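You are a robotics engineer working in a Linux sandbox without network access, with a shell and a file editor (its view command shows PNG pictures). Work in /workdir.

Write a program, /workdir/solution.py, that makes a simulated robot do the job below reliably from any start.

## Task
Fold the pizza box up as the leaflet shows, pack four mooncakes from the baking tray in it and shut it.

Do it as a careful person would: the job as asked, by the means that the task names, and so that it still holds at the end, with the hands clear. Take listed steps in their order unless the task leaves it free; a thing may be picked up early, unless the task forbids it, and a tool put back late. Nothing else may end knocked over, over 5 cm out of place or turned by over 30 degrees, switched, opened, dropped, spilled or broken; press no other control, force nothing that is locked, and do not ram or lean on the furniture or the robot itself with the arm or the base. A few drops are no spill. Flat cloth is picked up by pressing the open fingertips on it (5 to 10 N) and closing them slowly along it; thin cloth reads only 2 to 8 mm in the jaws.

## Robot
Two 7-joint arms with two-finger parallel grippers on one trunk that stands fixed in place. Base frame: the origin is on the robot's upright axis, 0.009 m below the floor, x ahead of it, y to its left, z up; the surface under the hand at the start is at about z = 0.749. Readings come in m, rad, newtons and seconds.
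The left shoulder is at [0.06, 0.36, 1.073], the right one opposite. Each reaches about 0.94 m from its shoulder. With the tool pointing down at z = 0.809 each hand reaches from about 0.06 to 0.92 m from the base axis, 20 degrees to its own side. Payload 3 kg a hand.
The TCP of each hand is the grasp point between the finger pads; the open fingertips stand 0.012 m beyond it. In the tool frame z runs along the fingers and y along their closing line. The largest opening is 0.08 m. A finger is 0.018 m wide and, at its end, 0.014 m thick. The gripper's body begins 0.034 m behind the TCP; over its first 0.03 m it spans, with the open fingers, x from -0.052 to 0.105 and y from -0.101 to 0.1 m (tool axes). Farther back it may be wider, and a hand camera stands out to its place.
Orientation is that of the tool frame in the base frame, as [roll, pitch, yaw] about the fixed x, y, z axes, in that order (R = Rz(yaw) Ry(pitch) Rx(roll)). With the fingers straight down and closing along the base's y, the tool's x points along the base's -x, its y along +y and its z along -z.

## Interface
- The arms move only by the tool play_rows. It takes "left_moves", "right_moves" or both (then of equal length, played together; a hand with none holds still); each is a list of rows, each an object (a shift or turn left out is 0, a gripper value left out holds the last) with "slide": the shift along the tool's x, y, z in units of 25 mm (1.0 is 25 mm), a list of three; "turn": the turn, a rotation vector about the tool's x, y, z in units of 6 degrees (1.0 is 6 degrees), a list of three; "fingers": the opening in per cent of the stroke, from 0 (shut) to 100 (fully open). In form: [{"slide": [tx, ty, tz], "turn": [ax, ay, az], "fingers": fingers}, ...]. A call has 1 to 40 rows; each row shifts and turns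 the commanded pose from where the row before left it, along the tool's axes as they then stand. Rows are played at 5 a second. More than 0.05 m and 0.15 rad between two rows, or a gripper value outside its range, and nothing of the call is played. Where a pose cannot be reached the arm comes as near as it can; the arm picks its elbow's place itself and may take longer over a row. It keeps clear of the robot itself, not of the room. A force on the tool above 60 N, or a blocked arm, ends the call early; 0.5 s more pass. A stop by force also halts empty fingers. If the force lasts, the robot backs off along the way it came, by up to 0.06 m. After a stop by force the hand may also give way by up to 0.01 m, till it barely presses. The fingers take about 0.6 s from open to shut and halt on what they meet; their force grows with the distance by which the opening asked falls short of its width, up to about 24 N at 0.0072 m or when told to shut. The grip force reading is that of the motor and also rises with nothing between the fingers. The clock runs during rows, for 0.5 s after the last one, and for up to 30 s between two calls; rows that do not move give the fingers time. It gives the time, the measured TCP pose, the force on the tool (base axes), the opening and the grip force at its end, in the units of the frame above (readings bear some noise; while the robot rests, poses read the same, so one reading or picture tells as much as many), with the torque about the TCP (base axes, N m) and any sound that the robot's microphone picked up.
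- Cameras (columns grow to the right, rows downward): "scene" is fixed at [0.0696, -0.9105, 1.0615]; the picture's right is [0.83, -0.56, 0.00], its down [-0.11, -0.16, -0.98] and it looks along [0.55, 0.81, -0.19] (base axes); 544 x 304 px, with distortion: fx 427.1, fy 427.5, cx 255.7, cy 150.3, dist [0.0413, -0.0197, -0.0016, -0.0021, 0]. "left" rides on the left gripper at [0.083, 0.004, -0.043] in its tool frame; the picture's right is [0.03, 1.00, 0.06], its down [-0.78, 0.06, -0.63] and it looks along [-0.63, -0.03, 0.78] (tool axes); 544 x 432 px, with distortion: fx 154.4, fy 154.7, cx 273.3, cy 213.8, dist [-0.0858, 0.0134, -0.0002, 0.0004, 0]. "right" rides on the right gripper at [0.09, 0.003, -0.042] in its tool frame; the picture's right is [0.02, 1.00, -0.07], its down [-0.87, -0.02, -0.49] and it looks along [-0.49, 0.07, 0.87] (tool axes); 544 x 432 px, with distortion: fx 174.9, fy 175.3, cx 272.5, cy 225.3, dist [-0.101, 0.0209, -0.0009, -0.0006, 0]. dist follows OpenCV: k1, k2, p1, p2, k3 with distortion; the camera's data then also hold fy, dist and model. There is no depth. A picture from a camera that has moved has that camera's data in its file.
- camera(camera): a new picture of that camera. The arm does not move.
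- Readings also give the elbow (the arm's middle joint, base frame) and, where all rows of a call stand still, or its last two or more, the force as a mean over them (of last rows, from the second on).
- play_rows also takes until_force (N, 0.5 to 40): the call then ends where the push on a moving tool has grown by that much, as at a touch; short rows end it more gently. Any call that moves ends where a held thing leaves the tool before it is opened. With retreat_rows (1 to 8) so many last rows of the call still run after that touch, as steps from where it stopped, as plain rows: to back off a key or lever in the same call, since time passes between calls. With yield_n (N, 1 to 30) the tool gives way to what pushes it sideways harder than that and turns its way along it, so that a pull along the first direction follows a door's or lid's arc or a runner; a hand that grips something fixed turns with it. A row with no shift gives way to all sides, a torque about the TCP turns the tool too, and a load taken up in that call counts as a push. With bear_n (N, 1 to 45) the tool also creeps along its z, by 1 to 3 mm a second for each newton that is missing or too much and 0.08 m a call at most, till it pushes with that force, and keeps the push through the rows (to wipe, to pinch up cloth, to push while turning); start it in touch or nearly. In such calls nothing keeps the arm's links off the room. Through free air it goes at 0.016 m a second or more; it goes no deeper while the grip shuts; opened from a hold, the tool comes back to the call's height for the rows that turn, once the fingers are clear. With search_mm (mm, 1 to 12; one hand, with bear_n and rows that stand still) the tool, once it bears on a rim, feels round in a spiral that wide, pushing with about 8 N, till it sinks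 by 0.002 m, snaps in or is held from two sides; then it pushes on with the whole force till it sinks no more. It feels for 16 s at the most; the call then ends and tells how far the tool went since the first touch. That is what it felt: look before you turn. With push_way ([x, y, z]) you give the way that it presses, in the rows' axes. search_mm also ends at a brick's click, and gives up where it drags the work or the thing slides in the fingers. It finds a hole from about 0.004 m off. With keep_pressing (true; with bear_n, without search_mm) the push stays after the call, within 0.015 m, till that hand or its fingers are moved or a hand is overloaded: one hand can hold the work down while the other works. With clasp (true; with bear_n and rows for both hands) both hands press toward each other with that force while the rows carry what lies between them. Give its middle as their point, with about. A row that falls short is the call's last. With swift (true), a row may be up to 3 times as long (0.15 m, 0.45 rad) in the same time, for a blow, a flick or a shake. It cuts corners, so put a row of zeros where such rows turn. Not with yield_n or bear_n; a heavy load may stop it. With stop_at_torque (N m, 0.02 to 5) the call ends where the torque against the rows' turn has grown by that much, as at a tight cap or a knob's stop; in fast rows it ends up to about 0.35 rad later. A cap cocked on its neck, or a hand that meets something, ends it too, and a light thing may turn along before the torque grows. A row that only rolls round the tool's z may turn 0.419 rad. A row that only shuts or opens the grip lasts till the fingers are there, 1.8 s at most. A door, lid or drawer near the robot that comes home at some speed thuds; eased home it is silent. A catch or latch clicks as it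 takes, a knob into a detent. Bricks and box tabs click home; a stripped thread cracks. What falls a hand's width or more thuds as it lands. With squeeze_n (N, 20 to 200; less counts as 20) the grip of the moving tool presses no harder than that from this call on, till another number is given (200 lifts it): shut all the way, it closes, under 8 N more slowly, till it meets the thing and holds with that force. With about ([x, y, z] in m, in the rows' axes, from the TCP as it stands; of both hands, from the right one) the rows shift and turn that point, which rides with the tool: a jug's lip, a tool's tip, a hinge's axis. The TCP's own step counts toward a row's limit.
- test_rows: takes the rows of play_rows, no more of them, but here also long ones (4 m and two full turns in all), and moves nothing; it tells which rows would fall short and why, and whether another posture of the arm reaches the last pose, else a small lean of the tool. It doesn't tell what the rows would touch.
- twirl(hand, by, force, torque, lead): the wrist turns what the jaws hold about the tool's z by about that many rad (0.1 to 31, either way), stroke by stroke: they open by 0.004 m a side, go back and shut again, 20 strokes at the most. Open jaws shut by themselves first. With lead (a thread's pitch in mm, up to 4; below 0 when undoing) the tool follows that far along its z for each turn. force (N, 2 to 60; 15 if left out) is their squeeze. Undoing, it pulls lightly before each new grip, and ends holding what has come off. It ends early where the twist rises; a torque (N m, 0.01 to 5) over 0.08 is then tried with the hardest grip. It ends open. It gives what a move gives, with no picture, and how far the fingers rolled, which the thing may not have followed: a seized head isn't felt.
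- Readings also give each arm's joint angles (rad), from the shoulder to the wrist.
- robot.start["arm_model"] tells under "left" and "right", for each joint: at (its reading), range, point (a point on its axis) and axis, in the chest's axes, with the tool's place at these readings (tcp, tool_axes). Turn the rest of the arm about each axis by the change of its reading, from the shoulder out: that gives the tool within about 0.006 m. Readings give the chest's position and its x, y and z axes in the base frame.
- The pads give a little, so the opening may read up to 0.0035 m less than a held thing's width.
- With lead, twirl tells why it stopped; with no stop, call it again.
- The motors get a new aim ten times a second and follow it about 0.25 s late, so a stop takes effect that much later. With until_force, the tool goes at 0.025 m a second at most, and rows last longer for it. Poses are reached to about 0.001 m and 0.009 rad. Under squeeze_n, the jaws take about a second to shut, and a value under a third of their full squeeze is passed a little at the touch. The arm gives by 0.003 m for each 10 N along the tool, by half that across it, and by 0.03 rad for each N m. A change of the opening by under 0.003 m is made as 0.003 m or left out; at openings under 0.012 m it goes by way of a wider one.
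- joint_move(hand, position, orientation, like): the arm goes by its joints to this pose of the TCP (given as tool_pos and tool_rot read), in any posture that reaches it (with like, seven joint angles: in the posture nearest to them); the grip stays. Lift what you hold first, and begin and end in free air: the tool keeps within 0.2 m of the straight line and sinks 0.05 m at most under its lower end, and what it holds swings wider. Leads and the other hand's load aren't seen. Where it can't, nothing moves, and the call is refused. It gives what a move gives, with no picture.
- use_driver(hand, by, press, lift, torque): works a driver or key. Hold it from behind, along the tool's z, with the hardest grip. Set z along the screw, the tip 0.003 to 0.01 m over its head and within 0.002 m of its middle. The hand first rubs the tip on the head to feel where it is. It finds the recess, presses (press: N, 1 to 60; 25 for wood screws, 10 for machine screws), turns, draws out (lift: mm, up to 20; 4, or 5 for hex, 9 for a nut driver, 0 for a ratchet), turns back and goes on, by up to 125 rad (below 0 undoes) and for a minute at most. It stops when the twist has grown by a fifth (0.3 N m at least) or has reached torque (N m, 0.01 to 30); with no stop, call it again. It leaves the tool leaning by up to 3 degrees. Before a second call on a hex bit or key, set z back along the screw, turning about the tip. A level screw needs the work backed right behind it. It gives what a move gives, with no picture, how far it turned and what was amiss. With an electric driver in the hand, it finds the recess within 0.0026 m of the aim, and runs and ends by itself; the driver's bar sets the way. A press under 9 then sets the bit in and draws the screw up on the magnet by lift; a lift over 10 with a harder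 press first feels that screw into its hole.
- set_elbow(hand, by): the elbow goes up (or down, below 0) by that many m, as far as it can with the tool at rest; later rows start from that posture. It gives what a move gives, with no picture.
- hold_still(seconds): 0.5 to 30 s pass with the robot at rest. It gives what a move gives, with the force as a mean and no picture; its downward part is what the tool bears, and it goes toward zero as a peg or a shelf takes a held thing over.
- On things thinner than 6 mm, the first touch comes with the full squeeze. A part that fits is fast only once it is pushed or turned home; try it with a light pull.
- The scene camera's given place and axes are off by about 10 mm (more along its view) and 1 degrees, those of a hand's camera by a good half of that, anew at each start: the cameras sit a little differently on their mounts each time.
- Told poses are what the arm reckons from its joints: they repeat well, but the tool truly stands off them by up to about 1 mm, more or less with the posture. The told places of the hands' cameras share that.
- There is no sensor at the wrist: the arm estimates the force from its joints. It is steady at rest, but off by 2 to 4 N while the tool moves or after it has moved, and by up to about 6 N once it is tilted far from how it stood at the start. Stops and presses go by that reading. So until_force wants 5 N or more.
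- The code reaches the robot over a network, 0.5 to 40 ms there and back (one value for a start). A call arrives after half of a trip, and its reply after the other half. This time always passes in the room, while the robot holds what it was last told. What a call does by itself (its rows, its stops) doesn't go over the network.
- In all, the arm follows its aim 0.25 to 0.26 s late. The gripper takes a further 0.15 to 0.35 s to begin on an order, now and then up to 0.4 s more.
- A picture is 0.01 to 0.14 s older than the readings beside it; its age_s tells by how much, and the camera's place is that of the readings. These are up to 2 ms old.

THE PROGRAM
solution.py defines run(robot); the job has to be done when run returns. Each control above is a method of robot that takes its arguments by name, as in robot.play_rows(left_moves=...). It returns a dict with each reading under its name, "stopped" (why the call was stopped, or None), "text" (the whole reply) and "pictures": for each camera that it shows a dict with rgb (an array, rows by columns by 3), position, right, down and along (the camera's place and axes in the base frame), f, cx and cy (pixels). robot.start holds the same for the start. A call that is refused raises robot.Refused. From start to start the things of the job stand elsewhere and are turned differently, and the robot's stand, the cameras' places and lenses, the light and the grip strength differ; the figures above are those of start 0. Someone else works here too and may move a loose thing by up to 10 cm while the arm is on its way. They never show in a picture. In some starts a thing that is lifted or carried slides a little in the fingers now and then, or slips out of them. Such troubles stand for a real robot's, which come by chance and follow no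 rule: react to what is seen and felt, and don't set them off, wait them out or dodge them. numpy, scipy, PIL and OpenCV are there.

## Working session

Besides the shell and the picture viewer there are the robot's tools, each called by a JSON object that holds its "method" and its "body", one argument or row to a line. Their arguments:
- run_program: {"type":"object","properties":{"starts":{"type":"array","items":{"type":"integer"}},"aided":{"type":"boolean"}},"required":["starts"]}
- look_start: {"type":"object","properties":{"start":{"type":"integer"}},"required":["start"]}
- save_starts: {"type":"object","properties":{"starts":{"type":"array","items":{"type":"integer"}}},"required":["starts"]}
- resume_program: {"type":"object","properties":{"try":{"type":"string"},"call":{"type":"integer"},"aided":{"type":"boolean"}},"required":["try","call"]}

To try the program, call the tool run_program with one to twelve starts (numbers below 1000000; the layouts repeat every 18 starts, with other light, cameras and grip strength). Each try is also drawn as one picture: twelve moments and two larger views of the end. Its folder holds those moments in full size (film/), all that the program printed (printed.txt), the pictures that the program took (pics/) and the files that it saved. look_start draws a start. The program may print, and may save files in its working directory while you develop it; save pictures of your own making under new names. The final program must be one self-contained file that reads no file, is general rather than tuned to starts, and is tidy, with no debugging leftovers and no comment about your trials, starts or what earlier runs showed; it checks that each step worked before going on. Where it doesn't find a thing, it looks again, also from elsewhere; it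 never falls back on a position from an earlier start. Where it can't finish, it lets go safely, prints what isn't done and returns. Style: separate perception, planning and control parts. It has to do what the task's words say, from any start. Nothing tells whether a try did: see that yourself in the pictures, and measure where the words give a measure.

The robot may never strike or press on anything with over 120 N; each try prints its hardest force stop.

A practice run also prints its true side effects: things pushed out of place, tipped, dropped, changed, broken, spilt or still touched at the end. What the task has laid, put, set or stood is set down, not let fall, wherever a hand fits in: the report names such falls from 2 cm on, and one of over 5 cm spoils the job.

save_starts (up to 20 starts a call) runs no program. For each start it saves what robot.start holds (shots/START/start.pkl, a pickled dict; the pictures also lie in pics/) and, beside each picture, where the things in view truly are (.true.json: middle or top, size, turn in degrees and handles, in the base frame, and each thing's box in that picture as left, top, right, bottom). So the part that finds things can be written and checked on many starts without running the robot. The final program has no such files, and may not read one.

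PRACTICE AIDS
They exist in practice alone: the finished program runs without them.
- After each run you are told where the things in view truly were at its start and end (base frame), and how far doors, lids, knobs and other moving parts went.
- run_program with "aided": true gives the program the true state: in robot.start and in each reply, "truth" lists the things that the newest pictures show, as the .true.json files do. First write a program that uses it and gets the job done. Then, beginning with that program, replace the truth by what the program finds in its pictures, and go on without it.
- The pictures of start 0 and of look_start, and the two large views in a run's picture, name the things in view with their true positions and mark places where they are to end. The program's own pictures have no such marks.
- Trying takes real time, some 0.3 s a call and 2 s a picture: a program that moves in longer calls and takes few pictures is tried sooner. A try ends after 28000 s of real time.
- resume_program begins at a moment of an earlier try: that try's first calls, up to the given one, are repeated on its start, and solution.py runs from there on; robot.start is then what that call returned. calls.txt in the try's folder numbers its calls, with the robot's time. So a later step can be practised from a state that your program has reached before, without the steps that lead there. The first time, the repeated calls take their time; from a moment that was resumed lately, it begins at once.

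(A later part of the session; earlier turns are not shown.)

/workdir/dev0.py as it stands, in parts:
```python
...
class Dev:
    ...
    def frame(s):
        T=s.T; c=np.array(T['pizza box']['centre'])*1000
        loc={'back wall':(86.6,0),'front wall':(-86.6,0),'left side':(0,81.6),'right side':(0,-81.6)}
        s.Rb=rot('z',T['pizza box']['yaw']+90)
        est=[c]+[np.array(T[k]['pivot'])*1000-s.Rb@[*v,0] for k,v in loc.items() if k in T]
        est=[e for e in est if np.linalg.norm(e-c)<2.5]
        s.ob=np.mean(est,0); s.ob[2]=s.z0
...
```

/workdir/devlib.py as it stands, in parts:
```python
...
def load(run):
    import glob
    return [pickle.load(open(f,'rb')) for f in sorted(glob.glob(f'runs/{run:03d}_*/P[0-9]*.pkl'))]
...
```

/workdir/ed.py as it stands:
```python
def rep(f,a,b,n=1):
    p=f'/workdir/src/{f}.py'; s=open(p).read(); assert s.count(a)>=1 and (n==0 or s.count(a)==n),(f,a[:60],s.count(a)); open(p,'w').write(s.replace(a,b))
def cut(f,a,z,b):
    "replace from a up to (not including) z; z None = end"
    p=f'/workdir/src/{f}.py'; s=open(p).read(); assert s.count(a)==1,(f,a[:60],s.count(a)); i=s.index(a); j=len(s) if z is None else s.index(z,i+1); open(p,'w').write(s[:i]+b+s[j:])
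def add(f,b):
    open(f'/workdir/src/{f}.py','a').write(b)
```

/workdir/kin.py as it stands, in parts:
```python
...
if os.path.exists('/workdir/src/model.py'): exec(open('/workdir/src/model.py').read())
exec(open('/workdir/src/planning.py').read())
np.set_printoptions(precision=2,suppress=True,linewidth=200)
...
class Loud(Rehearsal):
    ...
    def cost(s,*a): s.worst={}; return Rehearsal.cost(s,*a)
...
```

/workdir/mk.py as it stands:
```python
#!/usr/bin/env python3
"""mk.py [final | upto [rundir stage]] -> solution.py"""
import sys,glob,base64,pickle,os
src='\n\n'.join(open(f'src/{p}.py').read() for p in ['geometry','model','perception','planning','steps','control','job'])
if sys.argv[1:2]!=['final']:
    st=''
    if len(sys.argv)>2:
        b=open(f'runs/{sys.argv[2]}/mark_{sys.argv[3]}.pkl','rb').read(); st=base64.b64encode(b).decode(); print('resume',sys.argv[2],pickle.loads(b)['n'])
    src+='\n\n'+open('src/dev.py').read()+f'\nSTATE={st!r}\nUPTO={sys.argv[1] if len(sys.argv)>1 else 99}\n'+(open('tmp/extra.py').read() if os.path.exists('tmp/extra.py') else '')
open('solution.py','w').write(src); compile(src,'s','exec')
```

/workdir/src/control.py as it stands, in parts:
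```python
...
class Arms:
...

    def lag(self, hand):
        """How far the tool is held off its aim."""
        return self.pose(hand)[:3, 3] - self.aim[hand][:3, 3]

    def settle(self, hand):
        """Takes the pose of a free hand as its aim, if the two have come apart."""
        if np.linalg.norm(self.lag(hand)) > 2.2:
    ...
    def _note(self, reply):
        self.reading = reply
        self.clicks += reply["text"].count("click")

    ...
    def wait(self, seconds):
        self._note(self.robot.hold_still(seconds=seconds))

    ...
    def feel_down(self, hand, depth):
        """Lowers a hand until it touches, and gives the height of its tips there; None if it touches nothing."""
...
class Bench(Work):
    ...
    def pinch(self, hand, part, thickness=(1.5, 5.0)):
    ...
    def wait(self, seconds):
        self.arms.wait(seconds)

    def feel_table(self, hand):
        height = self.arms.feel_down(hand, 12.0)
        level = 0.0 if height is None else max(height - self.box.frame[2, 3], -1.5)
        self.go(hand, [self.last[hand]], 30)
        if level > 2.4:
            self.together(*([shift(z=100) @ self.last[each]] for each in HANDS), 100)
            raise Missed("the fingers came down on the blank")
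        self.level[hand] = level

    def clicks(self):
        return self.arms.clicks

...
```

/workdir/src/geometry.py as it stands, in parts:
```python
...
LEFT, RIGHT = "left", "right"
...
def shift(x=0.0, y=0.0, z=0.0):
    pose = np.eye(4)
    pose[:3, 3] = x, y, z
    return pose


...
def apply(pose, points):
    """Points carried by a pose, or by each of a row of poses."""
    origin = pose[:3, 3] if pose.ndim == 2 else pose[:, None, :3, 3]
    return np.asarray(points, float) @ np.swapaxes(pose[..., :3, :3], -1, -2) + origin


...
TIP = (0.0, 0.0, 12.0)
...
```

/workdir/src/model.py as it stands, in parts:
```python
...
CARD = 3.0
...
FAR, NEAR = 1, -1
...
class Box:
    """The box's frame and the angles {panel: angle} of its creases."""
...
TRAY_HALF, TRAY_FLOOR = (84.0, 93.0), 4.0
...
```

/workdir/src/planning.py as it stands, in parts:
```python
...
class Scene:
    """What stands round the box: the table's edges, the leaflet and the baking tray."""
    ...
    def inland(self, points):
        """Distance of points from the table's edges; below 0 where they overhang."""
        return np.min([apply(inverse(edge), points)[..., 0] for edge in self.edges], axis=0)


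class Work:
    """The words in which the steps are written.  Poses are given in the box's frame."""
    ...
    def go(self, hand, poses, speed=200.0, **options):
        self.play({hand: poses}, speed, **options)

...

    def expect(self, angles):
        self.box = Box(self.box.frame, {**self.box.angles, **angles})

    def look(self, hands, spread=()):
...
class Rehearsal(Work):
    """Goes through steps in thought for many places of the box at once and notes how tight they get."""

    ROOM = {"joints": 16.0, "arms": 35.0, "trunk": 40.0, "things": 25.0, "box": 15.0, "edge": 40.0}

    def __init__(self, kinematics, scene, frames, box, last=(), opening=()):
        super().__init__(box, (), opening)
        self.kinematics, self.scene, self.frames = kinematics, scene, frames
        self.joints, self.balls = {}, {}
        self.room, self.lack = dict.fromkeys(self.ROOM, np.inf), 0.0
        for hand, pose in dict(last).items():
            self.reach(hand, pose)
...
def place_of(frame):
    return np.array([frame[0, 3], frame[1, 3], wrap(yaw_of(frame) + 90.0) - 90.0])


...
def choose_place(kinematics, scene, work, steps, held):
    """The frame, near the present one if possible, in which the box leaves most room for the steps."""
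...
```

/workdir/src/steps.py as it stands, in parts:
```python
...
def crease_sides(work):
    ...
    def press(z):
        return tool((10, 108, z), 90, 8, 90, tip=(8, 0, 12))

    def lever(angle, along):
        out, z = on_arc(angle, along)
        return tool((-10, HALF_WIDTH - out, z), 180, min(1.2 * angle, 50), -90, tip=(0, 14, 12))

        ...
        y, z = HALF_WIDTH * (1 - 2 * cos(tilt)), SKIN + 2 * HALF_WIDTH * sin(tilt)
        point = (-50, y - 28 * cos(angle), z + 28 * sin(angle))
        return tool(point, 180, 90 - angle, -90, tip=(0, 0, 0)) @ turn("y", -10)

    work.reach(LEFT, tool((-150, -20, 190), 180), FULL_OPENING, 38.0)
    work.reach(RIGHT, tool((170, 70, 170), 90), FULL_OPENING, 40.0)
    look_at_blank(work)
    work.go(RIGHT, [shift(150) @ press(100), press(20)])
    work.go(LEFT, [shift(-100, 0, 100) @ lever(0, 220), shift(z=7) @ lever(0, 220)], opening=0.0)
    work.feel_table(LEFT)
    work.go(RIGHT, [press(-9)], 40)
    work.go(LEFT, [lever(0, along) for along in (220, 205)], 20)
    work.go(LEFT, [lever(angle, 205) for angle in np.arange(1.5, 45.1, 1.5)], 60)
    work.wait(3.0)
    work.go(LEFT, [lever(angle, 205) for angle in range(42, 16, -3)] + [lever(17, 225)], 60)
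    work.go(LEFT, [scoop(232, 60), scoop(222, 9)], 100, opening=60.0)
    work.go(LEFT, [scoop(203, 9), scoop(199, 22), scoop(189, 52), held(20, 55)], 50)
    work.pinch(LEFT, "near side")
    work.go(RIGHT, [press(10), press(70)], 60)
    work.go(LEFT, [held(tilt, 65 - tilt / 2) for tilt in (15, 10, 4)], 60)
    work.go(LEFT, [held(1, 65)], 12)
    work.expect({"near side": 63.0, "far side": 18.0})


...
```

```bash
cd /workdir && cat > tmp/e.py <<'EOF'
from ed import *
rep('planning','"box": 15.0, "edge": 40.0}','"box": 15.0, "edge": 40.0, "footing": 14.0}')
rep('planning','''    def expect(self, angles):
        super().expect(angles)
''','''    def feel_table(self, hand):
        """A fingertip that works beyond the table's edge may catch on it, which is less bad than a collision."""
        self._note("footing", np.maximum(self.scene.inland(apply(self.frames @ self.last[hand], [TIP])) + 15.0, 4.0))

    def expect(self, angles):
        super().expect(angles)
''')
EOF
./q tmp/e.py; cat > tmp/q.py <<'EOF'
from kin import *
steps=[(crease_sides,),(raise_far_side,),(raise_near_side,),(fold_front_ear,NEAR),(fold_front_ear,FAR),(raise_front,),(lock_front,)]
ft=Rehearsal.feel_table
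for d in ['106_start212','106_start211','106_start210','103_start78','103_start74','101_start65','102_start76','106_start208']:
    st=pickle.load(open(f'runs/{d}/mark_1.pkl','rb')); sc=st['scene']; sc=Scene(*sc) if len(sc)==4 else Scene(*sc,np.array(TRAY_HALF)); W=Work(Box(*st['box']))
    for f in (Work.feel_table,ft):
        Rehearsal.feel_table=f
        g=choose_place(K,sc,W,steps,False)
        t=Loud(K,sc,g[None],W.box); w={}
        for s in steps:
            t.cost(*s)
            for k,v in t.worst.items(): w[k]=min(w.get(k,999),v)
        print(d,place_of(g).round(),'face %.0f'%sc.inland(apply(g,(-10,-138.4,0))),' '.join('%s %.0f'%x for x in w.items()))
EOF
time ./q -W ignore tmp/q.py
```

```text
106_start212 [ 523. -294.  -98.] face -14 joints 14 arms 19 trunk 79 things 29 box 134 edge 41 footing 999
106_start212 [ 547. -294.  -92.] face 10 joints 15 arms 9 trunk 87 things 27 box 114 edge 57 footing 11
106_start211 [ 451. -314. -108.] face -1 joints 16 arms 27 trunk 52 things 26 box 147 edge 46 footing 999
106_start211 [ 468. -314. -106.] face 14 joints 15 arms 27 trunk 58 things 21 box 125 edge 67 footing 15
106_start210 [ 513. -282. -100.] face 3 joints 18 arms 23 trunk 76 things 22 box 155 edge 44 footing 999
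106_start210 [ 523. -282.  -98.] face 12 joints 18 arms 20 trunk 78 things 21 box 151 edge 57 footing 13
103_start78 [ 451. -326. -106.] face -9 joints 16 arms 27 trunk 47 things 21 box 131 edge 39 footing 999
103_start78 [ 475. -338.  -98.] face 15 joints 17 arms 19 trunk 51 things 22 box 121 edge 69 footing 16
103_start74 [ 444. -302. -104.] face 2 joints 23 arms 27 trunk 35 things 22 box 110 edge 40 footing 999
103_start74 [ 451. -326. -106.] face 12 joints 16 arms 27 trunk 46 things 27 box 101 edge 45 footing 13
101_start65 [ 513. -258. -106.] face -10 joints 16 arms 27 trunk 86 things 25 box 154 edge 43 footing 999
101_start65 [ 537. -258. -100.] face 13 joints 15 arms 23 trunk 92 things 20 box 134 edge 66 footing 14
102_start76 [ 489. -302. -103.] face 3 joints 15 arms 26 trunk 64 things 23 box 108 edge 43 footing 999
102_start76 [ 506. -302.  -98.] face 17 joints 19 arms 20 trunk 65 things 21 box 92 edge 67 footing 18
106_start208 [ 479. -250. -106.] face 20 joints 21 arms 27 trunk 67 things 26 box 164 edge 72 footing 999
106_start208 [ 503. -258. -108.] face 46 joints 15 arms 27 trunk 86 things 28 box 146 edge 94 footing 47
real	4m33.408s
user	4m19.816s
sys	0m11.649s
```

```bash
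cd /workdir && cp old/src_104/planning.py src/planning.py && cat > tmp/e.py <<'EOF'
from ed import *
rep('planning','''    def feel_table(self, hand):
        """Learns how high the table is under a hand that hovers just over it."""''','''    def feel_table(self, hand, through=0.0):
        """Learns how high the table is under a hand that hovers just over it, or over card `through` thick."""''')
rep('control','''    def feel_table(self, hand):
        height = self.arms.feel_down(hand, 12.0)
        level = 0.0 if height is None else max(height - self.box.frame[2, 3], -1.5)''','''    def feel_table(self, hand, through=0.0):
        height = self.arms.feel_down(hand, 12.0)
        level = 0.0 if height is None else max(height - through - self.box.frame[2, 3], -1.5)''')
rep('steps','''    work.go(LEFT, [shift(-100, 0, 100) @ lever(0, 220), shift(z=7) @ lever(0, 220)], opening=0.0)
    work.feel_table(LEFT)
    work.go(RIGHT, [press(-9)], 40)
    work.go(LEFT, [lever(0, along) for along in (220, 205)], 20)
''','''    work.go(LEFT, [shift(-100, 0, 100) @ lever(0, 220), shift(z=10) @ lever(0, 180)], opening=0.0)
    work.feel_table(LEFT, CARD)
    work.go(LEFT, [shift(z=10) @ lever(0, 220)], 100)
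    work.go(RIGHT, [press(-9)], 40)
    work.go(LEFT, [shift(z=z) @ lever(0, along) for along, z in ((220, 1.0), (213, 1.0), (205, 0.0))], 20)
''')
EOF
./q tmp/e.py; ./mk.py 1; for s in 211 212; do ./lg 106_start$s 1 2 | grep -A1 "stopped" | grep -v "stopped\|--" | cut -c1-70; done
```

```text
64 l -160,-90,0 e 0.0,0.0,2.5 F -2,-2,7 w0 #-0,1,1 
67 r 156,120,0 e 0.0,0.0,2.4 F 0,-2,8 w0 #-0,1,1 
84 l -10,-152,-0 e -0.0,0.1,2.4 F -2,-1,5 w0 #1,1,1 
61 l -160,-90,0 e -0.1,0.0,2.5 F -2,-3,4 w0 #-0,1,1 
64 r 156,121,0 e 0.0,0.0,2.5 F 1,2,5 w0 #-0,1,1 
112 l -160,-89,0 e 0.0,0.0,2.5 F -2,-4,6 w0 #-0,1,1 
115 r 156,120,0 e -0.1,-0.0,2.5 F 1,-4,7 w0 #-0,1,1 
```

{"method": "run_program", "body": {
  "starts": [211,212,65,78],
  "aided": true
}}

```text
start 211: the program ran to its end; ended at 169 s after 97 calls; force stops 0; side effects: cake box right side is still touched; picture: runs/107_start211/film.png
truly, at the start (base frame, m): pizza box middle [0.489, -0.173, 0.746], turned 174.0 degrees; mooncake middle [0.572, 0.177, 0.759], turned -54.0 degrees; pizza box inside top [0.488, -0.175, 0.747], turned 174.0 degrees; mooncake middle [0.525, 0.083, 0.759], turned -26.0 degrees; mooncake middle [0.614, 0.039, 0.759], turned -72.0 degrees; mooncake middle [0.623, 0.116, 0.759], turned -98.0 degrees; baking tray middle [0.586, 0.112, 0.751], turned -20.0 degrees; pizza box left side middle [0.594, -0.185, 0.746], turned to 0.0 degrees (shut 90.0, open 0.0); pizza box inner wall middle [0.507, -0.009, 0.746], turned to 0.0 degrees (shut 90.0, open 0.0); pizza box back wall middle [0.476, -0.283, 0.746], turned to -0.0 degrees (shut 90.0, open 0.0); pizza box left back ear middle [0.581, -0.294, 0.746], turned to 0.0 degrees (shut 90.0, open 0.0); pizza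 box wall top middle [0.504, -0.036, 0.746], turned to -0.0 degrees (shut 90.0, open 0.0); pizza box front wall middle [0.501, -0.063, 0.746], turned to -0.0 degrees (shut 90.0, open 0.0); pizza box left front ear middle [0.606, -0.073, 0.746], turned to -0.0 degrees (shut 90.0, open 0.0); pizza box right side middle [0.384, -0.161, 0.746], turned to 0.0 degrees (shut 90.0, open 0.0); pizza box right front ear middle [0.396, -0.05, 0.746], turned to -0.0 degrees (shut 90.0, open 0.0)
truly, at the end (base frame, m): pizza box middle [0.452, -0.313, 0.749], turned 162.0 degrees; mooncake middle [0.572, 0.177, 0.759], turned -54.0 degrees; pizza box inside top [0.452, -0.315, 0.751], turned 162.0 degrees; mooncake middle [0.525, 0.083, 0.759], turned -26.0 degrees; mooncake middle [0.614, 0.039, 0.759], turned -72.0 degrees; mooncake middle [0.623, 0.116, 0.759], turned -98.0 degrees; pizza box right side middle [0.365, -0.284, 0.773], turned to 61.8 degrees (shut 90.0, open 0.0); pizza box right front ear middle [0.4, -0.178, 0.773], turned to 0.2 degrees (shut 90.0, open 0.0); pizza box left side middle [0.551, -0.346, 0.754], turned to 20.5 degrees (shut 90.0, open 0.0); pizza box front wall middle [0.487, -0.208, 0.749], turned to 1.1 degrees (shut 90.0, open 0.0); pizza box left back ear middle [0.517, -0.45, 0.755], turned to 1.3 degrees (shut 90.0, open 0.0); pizza box wall top middle [0.495, -0.182, 0.75], turned to 0.0 degrees (shut 90.0, open 0.0); pizza box left front ear middle [0.586, -0.239, 0.754], turned to 0.2 degrees (shut 90.0, open 0.0); pizza box inner wall middle [0.504, -0.156, 0.75], turned to 0.0 degrees (shut 90.0, open 0.0); pizza box right back ear middle [0.33, -0.389, 0.774], turned to 0.0 degrees (shut 90.0, open 0.0); pizza box back wall middle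 [0.418, -0.419, 0.749], turned to -0.5 degrees (shut 90.0, open 0.0)
truly, parts that move: pizza box left side turns from 90 (shut) to 0 (open) degrees: 0 at the start, -0.1 to 41.3 on the way, 20.5 at the end; pizza box inner wall turns from 90 (shut) to 0 (open) degrees: 0 at the start, 0 to 0 on the way, 0 at the end; pizza box back wall turns from 90 (shut) to 0 (open) degrees: -0 at the start, -0.5 to 13.5 on the way, -0.5 at the end; pizza box left back ear turns from 90 (shut) to 0 (open) degrees: 0 at the start, 0 to 1.4 on the way, 1.3 at the end; pizza box wall top turns from 90 (shut) to 0 (open) degrees: -0 at the start, -0 to -0 on the way, 0 at the end; pizza box front wall turns from 90 (shut) to 0 (open) degrees: -0 at the start, -0 to 3 on the way, 1.1 at the end; pizza box left front ear turns from 90 (shut) to 0 (open) degrees: -0 at the start, -0 to 0.2 on the way, 0.2 at the end; pizza box right side turns from 90 (shut) to 0 (open) degrees: 0 at the start, 0 to 61.8 on the way, 61.8 at the end
done 97 l -48,-88,20 e 0.2,0.5,0.6 F -0,1,1 w3 #-0,0,4 y0 t2 LS20 RS62

start 212: the program ran to its end; ended at 273 s after 147 calls; force stops 0; side effects: cake box right side is still touched; picture: runs/107_start212/film.png
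truly, at the start (base frame, m): pizza box middle [0.641, -0.21, 0.741], turned 149.0 degrees; mooncake middle [0.538, 0.224, 0.755], turned -105.0 degrees; pizza box inside top [0.64, -0.212, 0.743], turned 149.0 degrees; mooncake middle [0.621, 0.114, 0.755], turned -56.0 degrees; mooncake middle [0.654, 0.172, 0.755], turned 60.0 degrees; mooncake middle [0.545, 0.114, 0.755], turned -53.0 degrees; pizza box back wall middle [0.584, -0.305, 0.741], turned to -0.0 degrees (shut 90.0, open 0.0); pizza box right back ear middle [0.494, -0.25, 0.741], turned to 0.0 degrees (shut 90.0, open 0.0); pizza box right side middle [0.55, -0.156, 0.741], turned to 0.0 degrees (shut 90.0, open 0.0); pizza box left back ear middle [0.674, -0.359, 0.741], turned to 0.0 degrees (shut 90.0, open 0.0); pizza box lid middle [0.529, -0.396, 0.741], turned to 0.0 degrees (shut 90.0, open 0.0); pizza box left side middle [0.731, -0.265, 0.741], turned to 0.0 degrees (shut 90.0, open 0.0); pizza box right lid wing middle [0.446, -0.349, 0.741], turned to 0.0 degrees (shut 90.0, open 0.0); pizza box front wall middle [0.698, -0.116, 0.741], turned to -0.0 degrees (shut 90.0, open 0.0); pizza box left lid wing middle [0.609, -0.448, 0.741], turned to 0.0 degrees (shut 90.0, open 0.0); baking tray middle [0.589, 0.157, 0.745], turned -106.0 degrees
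truly, at the end (base frame, m): pizza box middle [0.523, -0.293, 0.742], turned 172.0 degrees; mooncake middle [0.538, 0.224, 0.755], turned -105.0 degrees; pizza box inside top [0.522, -0.294, 0.744], turned 172.0 degrees; mooncake middle [0.545, 0.114, 0.755], turned -53.0 degrees; pizza box right side middle [0.431, -0.279, 0.765], turned to 62.9 degrees (shut 90.0, open 0.0); pizza box right front ear middle [0.448, -0.168, 0.765], turned to 0.1 degrees (shut 90.0, open 0.0); pizza box left side middle [0.626, -0.308, 0.749], turned to 19.7 degrees (shut 90.0, open 0.0); pizza box front wall middle [0.539, -0.183, 0.743], turned to 1.0 degrees (shut 90.0, open 0.0); pizza box left back ear middle [0.609, -0.417, 0.749], turned to 1.2 degrees (shut 90.0, open 0.0); pizza box wall top middle [0.543, -0.156, 0.743], turned to -0.0 degrees (shut 90.0, open 0.0); pizza box left front ear middle [0.642, -0.197, 0.749], turned to 0.1 degrees (shut 90.0, open 0.0); pizza box inner wall middle [0.547, -0.129, 0.744], turned to 0.0 degrees (shut 90.0, open 0.0); pizza box right back ear middle [0.415, -0.388, 0.765], turned to 0.0 degrees (shut 90.0, open 0.0); pizza box back wall middle [0.506, -0.402, 0.742], turned to -0.1 degrees (shut 90.0, open 0.0); pizza box left lid wing middle [0.585, -0.524, 0.741], turned to 1.5 degrees (shut 90.0, open 0.0); pizza box lid middle [0.491, -0.506, 0.742], turned to 0.0 degrees (shut 90.0, open 0.0)
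truly, parts that move: pizza box back wall turns from 90 (shut) to 0 (open) degrees: -0 at the start, -0.1 to 13.8 on the way, -0.1 at the end; pizza box right back ear turns from 90 (shut) to 0 (open) degrees: 0 at the start, 0 to 0 on the way, 0 at the end; pizza box right side turns from 90 (shut) to 0 (open) degrees: 0 at the start, 0 to 62.9 on the way, 62.9 at the end; pizza box left back ear turns from 90 (shut) to 0 (open) degrees: 0 at the start, 0 to 1.2 on the way, 1.2 at the end; pizza box lid turns from 90 (shut) to 0 (open) degrees: 0 at the start, 0 to 0 on the way, 0 at the end; pizza box left side turns from 90 (shut) to 0 (open) degrees: 0 at the start, 0 to 41.9 on the way, 19.7 at the end; pizza box right lid wing turns from 90 (shut) to 0 (open) degrees: 0 at the start, 0 to 0 on the way, 0 at the end; pizza box front wall turns from 90 (shut) to 0 (open) degrees: -0 at the start, -0 to 3.1 on the way, 1 at the end
done 147 l -48,-89,20 e -0.5,-1.0,1.2 F -1,-2,1 w3 #-1,2,2 y1 t1 LS20 RS63

start 65: the program ran to its end; ended at 171 s after 93 calls; force stops 0; side effects: cake box right side is still touched; picture: runs/107_start65/film.png
truly, at the start (base frame, m): pizza box middle [0.61, -0.244, 0.737], turned 172.0 degrees; mooncake middle [0.558, 0.172, 0.75], turned 142.0 degrees; pizza box inside top [0.61, -0.246, 0.738], turned 172.0 degrees; mooncake middle [0.592, 0.224, 0.75], turned -109.0 degrees; mooncake middle [0.679, 0.225, 0.75], turned -88.0 degrees; mooncake middle [0.65, 0.153, 0.75], turned -26.0 degrees; baking tray middle [0.623, 0.182, 0.741], turned 158.0 degrees; pizza box right side middle [0.506, -0.229, 0.737], turned to 0.0 degrees (shut 90.0, open 0.0); pizza box right front ear middle [0.522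, -0.118, 0.737], turned to -0.0 degrees (shut 90.0, open 0.0); pizza box front wall middle [0.626, -0.135, 0.737], turned to -0.0 degrees (shut 90.0, open 0.0); pizza box wall top middle [0.63, -0.108, 0.737], turned to -0.0 degrees (shut 90.0, open 0.0); pizza box right back ear middle [0.49, -0.338, 0.737], turned to 0.0 degrees (shut 90.0, open 0.0); pizza box inner wall middle [0.634, -0.081, 0.737], turned to 0.0 degrees (shut 90.0, open 0.0); pizza box back wall middle [0.594, -0.354, 0.737], turned to -0.0 degrees (shut 90.0, open 0.0); pizza box left side middle [0.715, -0.26, 0.737], turned to 0.0 degrees (shut 90.0, open 0.0); pizza box left front ear middle [0.731, -0.148, 0.737], turned to -0.0 degrees (shut 90.0, open 0.0)
truly, at the end (base frame, m): pizza box middle [0.517, -0.258, 0.739], turned 164.0 degrees; mooncake middle [0.558, 0.172, 0.75], turned 142.0 degrees; pizza box inside top [0.516, -0.26, 0.74], turned 164.0 degrees; mooncake middle [0.592, 0.224, 0.75], turned -109.0 degrees; mooncake middle [0.65, 0.153, 0.75], turned -26.0 degrees; pizza box right side middle [0.428, -0.233, 0.763], turned to 62.7 degrees (shut 90.0, open 0.0); pizza box right front ear middle [0.459, -0.125, 0.762], turned to 0.2 degrees (shut 90.0, open 0.0); pizza box left side middle [0.617, -0.287, 0.745], turned to 20.1 degrees (shut 90.0, open 0.0); pizza box front wall middle [0.547, -0.152, 0.739], turned to 1.1 degrees (shut 90.0, open 0.0); pizza box left back ear middle [0.587, -0.393, 0.745], turned to 1.2 degrees (shut 90.0, open 0.0); pizza box wall top middle [0.555, -0.125, 0.739], turned to 0.0 degrees (shut 90.0, open 0.0); pizza box left front ear middle [0.648, -0.179, 0.744], turned to 0.3 degrees (shut 90.0, open 0.0); pizza box inner wall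 middle [0.562, -0.099, 0.74], turned to 0.0 degrees (shut 90.0, open 0.0); pizza box right back ear middle [0.399, -0.339, 0.763], turned to 0.0 degrees (shut 90.0, open 0.0); pizza box back wall middle [0.487, -0.365, 0.739], turned to -0.3 degrees (shut 90.0, open 0.0); pizza box left lid wing middle [0.549, -0.496, 0.737], turned to 1.4 degrees (shut 90.0, open 0.0)
truly, parts that move: pizza box right side turns from 90 (shut) to 0 (open) degrees: 0 at the start, 0 to 62.7 on the way, 62.7 at the end; pizza box right front ear turns from 90 (shut) to 0 (open) degrees: -0 at the start, -0 to 0.2 on the way, 0.2 at the end; pizza box front wall turns from 90 (shut) to 0 (open) degrees: -0 at the start, -0 to 3.2 on the way, 1.1 at the end; pizza box wall top turns from 90 (shut) to 0 (open) degrees: -0 at the start, -0 to -0 on the way, 0 at the end; pizza box right back ear turns from 90 (shut) to 0 (open) degrees: 0 at the start, 0 to 0 on the way, 0 at the end; pizza box inner wall turns from 90 (shut) to 0 (open) degrees: 0 at the start, 0 to 0 on the way, 0 at the end; pizza box back wall turns from 90 (shut) to 0 (open) degrees: -0 at the start, -0.3 to 13.6 on the way, -0.3 at the end; pizza box left side turns from 90 (shut) to 0 (open) degrees: 0 at the start, -0.1 to 41.8 on the way, 20.1 at the end
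done 93 l -48,-87,19 e -0.3,1.0,0.8 F 0,0,1 w3 #-1,1,3 y0 t1 LS20 RS63

start 78: the program ran to its end; ended at 172 s after 98 calls; force stops 0; side effects: cake box right side is still touched; picture: runs/107_start78/film.png
truly, at the start (base frame, m): pizza box middle [0.532, -0.189, 0.743], turned 133.0 degrees; mooncake middle [0.554, 0.086, 0.757], turned 39.0 degrees; pizza box inside top [0.531, -0.19, 0.744], turned 133.0 degrees; mooncake middle [0.627, 0.059, 0.757], turned -17.0 degrees; mooncake middle [0.556, 0.165, 0.757], turned 32.0 degrees; mooncake middle [0.645, 0.127, 0.757], turned -28.0 degrees; pizza box left side middle [0.604, -0.267, 0.743], turned to -0.0 degrees (shut 90.0, open 0.0); pizza box front wall middle [0.614, -0.114, 0.743], turned to -0.0 degrees (shut 90.0, open 0.0); pizza box left front ear middle [0.687, -0.19, 0.743], turned to -0.0 degrees (shut 90.0, open 0.0); pizza box back wall middle [0.451, -0.264, 0.743], turned to -0.0 degrees (shut 90.0, open 0.0); pizza box left back ear middle [0.523, -0.341, 0.743], turned to 0.0 degrees (shut 90.0, open 0.0); pizza box wall top middle [0.634, -0.095, 0.743], turned to -0.0 degrees (shut 90.0, open 0.0); baking tray middle [0.603, 0.11, 0.747], turned 2.0 degrees; pizza box right side middle [0.461, -0.111, 0.743], turned to 0.0 degrees (shut 90.0, open 0.0); pizza box inner wall middle [0.654, -0.077, 0.743], turned to 0.0 degrees (shut 90.0, open 0.0); pizza box right front ear middle [0.543, -0.035, 0.743], turned to -0.0 degrees (shut 90.0, open 0.0)
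truly, at the end (base frame, m): pizza box middle [0.454, -0.327, 0.744], turned 164.0 degrees; mooncake middle [0.554, 0.086, 0.757], turned 39.0 degrees; pizza box inside top [0.454, -0.329, 0.746], turned 164.0 degrees; mooncake middle [0.627, 0.059, 0.757], turned -17.0 degrees; mooncake middle [0.556, 0.165, 0.757], turned 32.0 degrees; mooncake middle [0.645, 0.127, 0.757], turned -28.0 degrees; pizza box right side middle [0.365, -0.301, 0.768], turned to 62.5 degrees (shut 90.0, open 0.0); pizza box right front ear middle [0.397, -0.193, 0.768], turned to 0.2 degrees (shut 90.0, open 0.0); pizza box left side middle [0.554, -0.356, 0.751], turned to 19.9 degrees (shut 90.0, open 0.0); pizza box front wall middle [0.485, -0.221, 0.745], turned to 1.0 degrees (shut 90.0, open 0.0); pizza box left back ear middle [0.523, -0.462, 0.751], turned to 1.0 degrees (shut 90.0, open 0.0); pizza box wall top middle [0.493, -0.194, 0.745], turned to 0.0 degrees (shut 90.0, open 0.0); pizza box left front ear middle [0.585, -0.248, 0.751], turned to 0.2 degrees (shut 90.0, open 0.0); pizza box inner wall middle [0.5, -0.168, 0.746], turned to 0.0 degrees (shut 90.0, open 0.0); pizza box right back ear middle [0.335, -0.407, 0.767], turned to 0.1 degrees (shut 90.0, open 0.0); pizza box back wall middle [0.423, -0.433, 0.744], turned to -0.0 degrees (shut 90.0, open 0.0)
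truly, parts that move: pizza box left side turns from 90 (shut) to 0 (open) degrees: -0 at the start, -0.1 to 42.3 on the way, 19.9 at the end; pizza box front wall turns from 90 (shut) to 0 (open) degrees: -0 at the start, -0 to 3.1 on the way, 1 at the end; pizza box left front ear turns from 90 (shut) to 0 (open) degrees: -0 at the start, -0 to 0.2 on the way, 0.2 at the end; pizza box back wall turns from 90 (shut) to 0 (open) degrees: -0 at the start, -0 to 13.9 on the way, -0 at the end; pizza box left back ear turns from 90 (shut) to 0 (open) degrees: 0 at the start, 0 to 1 on the way, 1 at the end; pizza box wall top turns from 90 (shut) to 0 (open) degrees: -0 at the start, -0 to -0 on the way, 0 at the end; pizza box right side turns from 90 (shut) to 0 (open) degrees: 0 at the start, 0 to 62.5 on the way, 62.5 at the end; pizza box inner wall turns from 90 (shut) to 0 (open) degrees: 0 at the start, 0 to 0 on the way, 0 at the end
done 98 l -48,-88,19 e -0.2,0.8,-0.1 F 1,1,-1 w3 #2,1,2 y0 t1 LS20 RS62
```

```bash
cd /workdir && for d in runs/107*; do echo $d; grep -E "^[0-9]+ l -(9|10|11),-1[1-5][0-9],-?[0-4] |MISSED" $d/log.txt | grep -v stopped | cut -c1-80; done
```

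```text
runs/107_start211
84 l -10,-113,3 e 0.0,0.0,2.4 F -1,-1,5 w0 #1,0,1 y0 t0 
88 l -9,-142,1 e 0.8,-4.3,1.4 F -3,-9,2 w0 #1,0,1 y0 t0 
runs/107_start212
82 l -10,-111,3 e 0.3,0.1,2.4 F -1,1,5 w0 #1,1,1 y-0 t0 
86 l -9,-140,0 e 0.6,-2.5,0.3 F -1,-3,0 w0 #-1,2,1 y-0 t0 
MISSED the fingers missed the near side
MISSED the blank was moved
134 l -9,-112,3 e -0.1,-0.3,2.5 F -3,-0,5 w0 #1,-0,1 y-0 t0 
138 l -10,-140,0 e -0.3,-2.4,0.1 F -2,-4,0 w0 #-0,3,1 y-0 t0 
runs/107_start65
80 l -10,-113,2 e 0.0,0.0,2.4 F -2,-1,5 w0 #0,-1,1 y0 t0 
84 l -9,-142,-0 e 0.6,-4.3,0.4 F -4,-11,3 w0 #0,-0,1 y0 t0 
runs/107_start78
85 l -9,-112,3 e 0.1,0.0,2.4 F -2,-0,4 w0 #3,0,1 y0 t0 
89 l -10,-141,0 e -0.3,-3.4,0.1 F -2,-5,1 w0 #3,1,1 y0 t0 
```

```bash
cd /workdir && grep -B14 -A14 -m1 "MISSED" runs/107_start212/log.txt | cut -c1-120; grep -h -E "^[0-9]+ l -(9|10|11),-1(39|4[0-9]),-?[0-4] " runs/*/log.txt | awk '{split($5,e,","); print e[2]}' | sort -n | tr '\n' ' '; grep -c "missed the near side" runs/*/log.txt | grep -v ":0"
```

```text
81 l -10,-111,3 e 0.0,0.0,0.0 F -2,-0,-1 w0 #1,1,1 y-0 t0  stopped in row 7 (left hand): the force on the tool changed b
82 l -10,-111,3 e 0.3,0.1,2.4 F -1,1,5 w0 #1,1,1 y-0 t0 
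83 l -10,-114,10 e 0.1,-1.5,0.1 F -1,1,-1 w0 #1,-0,1 y-0 t0 
84 l -10,-154,10 e 0.3,-1.4,-0.3 F -2,1,-0 w0 #1,-0,1 y-0 t0 
85 r 9,103,4 e -1.3,2.3,11.7 F 1,-4,27 w80 #-1,2,1 y-0 t0 
86 l -9,-140,0 e 0.6,-2.5,0.3 F -1,-3,0 w0 #-1,2,1 y-0 t0 
87 l -9,-75,135 e 0.6,-1.2,0.3 F 1,-2,-2 w0 #-1,3,1 y-0 t0 
88 wait #-1,3,1 y-0 t0 
89 l -10,-149,61 e 0.2,-1.6,-0.3 F -1,-0,-1 w0 #-1,3,1 y-0 t0 
90 l -49,-117,26 e 1.0,-1.5,0.1 F 0,-2,-2 w60 #-1,3,1 y-0 t0 
91 l -47,-82,71 e 0.7,-1.3,0.2 F -1,-1,-0 w60 #-1,3,1 y-0 t0 
92 l -47,-83,71 e 1.0,-1.5,0.2 F -2,-2,0 w0 #-1,3,1 y-0 t0 
93 l -47,-83,71 e 0.6,-1.7,0.0 F -1,-1,-1 w44 #-1,3,1 y-0 t0 
94 l -60,-122,127 e 0.5,-1.5,-0.2 F -0,-0,-2 w44 #-1,3,1 y-0 t0 
MISSED the fingers missed the near side
95 l -160,-91,111 e 0.5,-1.5,1.4 F 0,-1,-1 w0 #-1,3,1 y-0 t0 
96 r 156,119,110 e 0.0,-1.4,0.3 F 1,-0,-2 w0 #22,0,1 y-14 t0 
98 POSTURE right 0.42 -> 0.05 lag 0.6
101 l -159,-90,170 e 1.1,-0.8,-0.0 F -1,0,-2 w0 #22,0,1 y-14 t0 
103 l -159,-91,111 e 1.3,-1.5,0.7 F -1,-2,-0 w0 #22,0,1 y-14 t0 
104 r 155,121,170 e -0.7,0.1,0.3 F -1,0,-3 w0 #22,0,1 y-14 t0 
106 r 155,120,110 e -0.4,-0.0,0.1 F 1,-1,1 w0 #22,0,1 y-14 t0 
106 LOOK 0.97 #0,1,1 y-0
MISSED the blank was moved
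107 l -158,-90,111 e 2.0,-0.7,0.7 F -2,-2,0 w0 #0,1,1 y-0 t0 
108 r 155,121,110 e -0.4,0.1,-0.1 F -1,1,-1 w0 #0,1,1 y-0 t0 
111 LOOK 0.99 #0,1,1 y-0
112 l -159,-90,8 e 1.3,-0.1,0.6 F -0,-0,1 w0 #0,1,1 y-0 t0 
112 r 156,120,7 e 0.4,-0.0,-0.3 F 1,0,-2 w0 #0,1,1 y-0 t0 
-8.7 -8.4 -5.3 -5.3 -5.0 -5.0 -5.0 -4.8 -4.8 -4.7 -4.6 -4.5 -4.5 -4.4 -4.4 -4.4 -4.3 -4.3 -4.3 -4.3 -4.2 -4.2 -4.2 -4.2 -4.1 -4.1 -4.1 -4.0 -3.8 -3.8 -3.8 -3.7 -3.7 -3.7 -3.7 -3.7 -3.6 -3.6 -3.6 -3.5 -3.5 -3.4 -3.4 -3.4 -3.4 -3.4 -3.4 -3.3 -3.3 -3.3 -3.3 -3.3 -3.2 -3.2 -3.2 -3.2 -3.2 -3.1 -3.1 -3.1 -3.1 -2.9 -2.9 -2.8 -2.8 -2.8 -2.7 -2.7 -2.5 -2.5 -2.5 -2.4 -2.4 -2.4 -2.4 -2.4 -2.3 -2.3 -2.3 -2.2 -2.2 -2.1 -2.1 -2.0 -2.0 -1.9 -1.9 -1.9 -1.8 -1.7 runs/068_start32/log.txt:1
runs/106_start211/log.txt:1
runs/106_start212/log.txt:1
runs/107_start212/log.txt:1
```

```bash
cd /workdir && cat > tmp/e.py <<'EOF'
from ed import *
rep('planning','''    def clicks(self):
        """How many clicks have been heard."""''','''    def lag(self, hand):
        """How far a hand is held off its aim."""
        return np.zeros(3)

    def clicks(self):
        """How many clicks have been heard."""''')
rep('control','''    def clicks(self):
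        return self.arms.clicks''','''    def lag(self, hand):
        return self.arms.lag(hand) @ self.box.frame[:3, :3]

    def clicks(self):
        return self.arms.clicks''')
rep('steps','''    work.go(LEFT, [shift(z=z) @ lever(0, along) for along, z in ((220, 1.0), (213, 1.0), (205, 0.0))], 20)
    work.go(LEFT, [lever(angle, 205) for angle in np.arange(1.5, 45.1, 1.5)], 60)
    work.wait(3.0)
    work.go(LEFT, [lever(angle, 205) for angle in range(42, 16, -3)] + [lever(17, 225)], 60)
''','''    work.go(LEFT, [shift(z=1) @ lever(0, along) for along in (220, 215)], 20)
    free = work.lag(LEFT)[1]
    work.go(LEFT, [shift(z=1) @ lever(0, 212), lever(0, 205)], 20)
    snug = 205.0 - np.clip(1.5 * (3.2 + work.lag(LEFT)[1] - free), 0.0, 4.0)
    work.go(LEFT, [lever(angle, snug) for angle in np.arange(0.0, 45.1, 1.5)], 60)
    work.wait(3.0)
    work.go(LEFT, [lever(angle, snug) for angle in range(42, 16, -3)] + [lever(17, 225)], 60)
''')
rep('steps','''    work.pinch(LEFT, "near side")
    work.go(RIGHT, [press(10), press(70)], 60)
''','''    try:
        work.pinch(LEFT, "near side")
    finally:
        work.go(RIGHT, [press(10), press(70)], 60)
''')
EOF
./q tmp/e.py; ./mk.py; grep -h -m1 "the force on the tool changed" runs/107_start212/log.txt; ./lk 106_start211 5 6 | cut -c1-110
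```

```text
14 r 609,-169,743 e 0.0,0.0,0.0 F -1,-0,0 w0  stopped in row 26 (right hand): the force on the tool changed by as much as was asked; the commanded pose now lies on the row's line, as far along as 
== 5 lock the inner wall 161 [ 451.2 -317.7 -108.1]
162 l -206,10,37 e 0.5,0.3,-0.3 F 0,2,0 w50 #-1,-0,2 t1 RS75 LFE86 RFE78 FW43 WT4 IW8
163 l -119,10,71 e -0.4,-0.1,-0.6 F 0,0,-2 w50 #-1,-0,2 t1 RS74 FW84 WT6 IW10
164 l -79,11,63 e -0.8,1.0,1.7 F -4,-0,2 w49 #0,-0,1 RS82 LFE94 RFE103 WT55 IW22
165 l -77,11,27 e 1.3,0.8,3.9 F 0,-1,4 w50 #0,-0,1 RS87 RFE93 WT67 IW67
166 l -74,11,25 e 0.9,0.6,2.9 F -2,-1,3 w29.9/3.4 #-1,-0,1 RS87 RFE92 WT69 IW75
168 l -75,11,5 e 2.0,0.5,11.6 F -3,-7,20 w28.4/2.5 #-1,-0,1 WT92 IW64
169 wait #-1,-0,1 WT92 IW68
170 l -76,10,11 e 0.5,-0.5,-2.0 F 4,2,-6 w33.1/1.9 #-2,-2,4 t1 WT86 IW66
171 l -81,9,11 e 0.7,-0.6,-2.0 F 6,3,-5 w33.1/1.7 #-3,-1,5 t2 WT86 IW72
172 l -81,9,11 e 0.6,-0.9,-1.6 F 5,2,-2 w20.5/20.9 #-3,-1,4 t2 WT84 IW82 
173 l -83,10,13 e -0.9,0.1,-0.9 F -2,-2,-3 w9.4/21.4 #0,-0,4 t2 WT69 IW111 
174 l -83,10,13 e -0.8,0.1,-0.8 F -3,-2,-3 w9.4/20.7 #0,-0,4 t2 WT69 IW111 
175 l -82,10,14 e -0.1,-0.1,0.1 F 2,-1,-2 w19.8/1.0 #-2,0,4 t2 WT70 IW99 
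176 l -82,10,14 e 0.0,-0.2,-0.1 F 2,-1,-2 w16.2/0.8 #-2,0,4 t2 WT71 IW100 
177 l -82,10,14 e 0.2,-0.2,-0.1 F 2,-1,-1 w20.5/1.1 #-2,0,4 t2 WT71 IW97 
178 l -83,10,14 e -0.7,-0.1,-0.4 F -3,-3,0 w12.2/9.9 #-1,-0,4 t2 WT70 IW106 
183 l -83,12,7 e 0.9,1.4,18.9 F -10,-13,33 w11.5/7.4 #0,1,1 WT70 IW107
184 wait #0,1,1 WT70 IW107
185 l -81,12,7 e 2.1,1.6,18.9 F -10,-13,32 w16 #0,1,1 WT70 IW108
186 l -81,12,7 e 2.1,1.6,16.9 F -9,-11,28 w16 #0,1,1 WT70 IW108
187 l -82,12,7 e 1.2,1.9,16.8 F -10,-10,28 w11.2/21.3 #0,1,1 WT70 IW107
188 wait #0,1,1 WT70 IW108
189 l -81,12,7 e 1.8,2.2,16.6 F -9,-11,28 w16 #0,1,1 WT69 IW108
190 l -83,10,12 e -0.4,0.0,-0.6 F -0,-1,-2 w16 #-1,-0,1 WT70 IW108
191 l -84,10,13 e -0.7,0.1,-0.3 F -1,-0,-2 w9.4/20.7 #-1,-0,1 WT70 IW110
192 l -84,10,13 e -0.7,0.1,-0.4 F 0,-0,-2 w19 #-1,-0,1 WT70 IW108
193 l -84,10,13 e -0.8,0.0,-0.4 F 0,-0,-2 w15 #-1,-0,1 WT70 IW108
194 l -84,10,13 e -0.8,0.0,-0.4 F 0,-0,-2 w20 #-1,-0,1 WT70 IW108
195 l -84,10,13 e 0.0,0.0,0.0 F 0,-1,-2 w9.4/8.1 #-1,-0,1 WT70 IW110 stopped in row 3 (left hand): the held th
200 l -83,12,7 e 0.5,1.6,18.7 F -12,-14,32 w11.2/4.2 #-1,-0,1 WT70 IW108
201 wait #-1,-0,1 WT70 IW108
202 l -83,12,7 e 0.1,1.8,18.9 F -1,-0,-1 w16 #-1,-0,1 WT70 IW109
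203 l -82,12,7 e 1.4,2.1,16.8 F -8,-9,26 w16 #-1,-0,1 WT69 IW109
204 l -83,12,7 e 0.2,2.3,16.8 F -9,-8,26 w10.4/21.2 #-1,-0,1 WT70 IW109
205 wait #0,-0,1 WT69 IW109
206 l -82,13,5 e 1.7,2.7,14.8 F -5,-4,20 w16 #0,-0,1 WT89 IW90 heard: click, click
207 l -84,10,13 e -0.6,-0.2,0.3 F -2,-1,-2 w16 #-1,-0,1 WT89 IW90
208 l -84,10,13 e -0.7,-0.2,0.2 F -3,-2,-0 w9.4/20.7 #-1,-0,1 WT89 IW92
209 l -84,10,13 e -0.8,-0.3,0.1 F -1,-1,-2 w19 #-1,-0,1 WT87 IW92
210 l -83,11,13 e 0.3,0.5,0.3 F -1,-0,-2 w14 #-1,-0,1 WT87 IW92
211 l -83,11,13 e 0.3,0.5,0.3 F -1,-0,-2 w19 #-1,-0,1 WT87 IW92
212 l -83,10,13 e -0.1,0.5,0.3 F -3,-1,-1 w10.1/2.6 #0,-0,1 WT87 IW92
217 l -82,12,5 e 1.0,1.4,16.7 F -10,-13,28 w11.2/4.2 #0,-0,1 WT89 IW90
218 wait #0,-0,1 WT89 IW90
219 l -81,12,5 e 1.8,2.1,16.7 F -7,-8,27 w15 #0,-0,1 WT89 IW90
220 l -82,12,5 e 1.8,2.1,14.7 F -7,-9,24 w15 #0,-0,1 WT89 IW90
221 l -83,13,5 e 0.2,2.4,14.8 F -10,-10,23 w9.4/20.6 #0,1,1 WT91 IW90
222 wait #1,1,1 WT91 IW90
223 l -82,13,5 e 1.6,3.3,14.5 F -6,-5,22 w17 #1,1,1 WT90 IW89
224 l -83,10,13 e -0.4,-0.1,-0.3 F -1,-1,-1 w17 #-1,-0,1 WT90 IW89
225 l -84,10,13 e -0.6,-0.1,-0.3 F -2,-1,-0 w9.4/20.9 #0,-0,1 WT90 IW90
226 l -84,10,13 e -0.5,0.0,1.6 F -3,-2,3 w9.4/20.4 #0,-0,1 WT90 IW90
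227 r 50,81,17 e -0.1,0.5,2.6 F 0,-0,-0 w30 #0,-0,1 
228 r 60,81,72 e -0.3,0.6,3.0 F -0,1,-2 w30 #0,-0,1 
== 6 fold the back ears in 228 [ 451.2 -317.7 -108.1]
```

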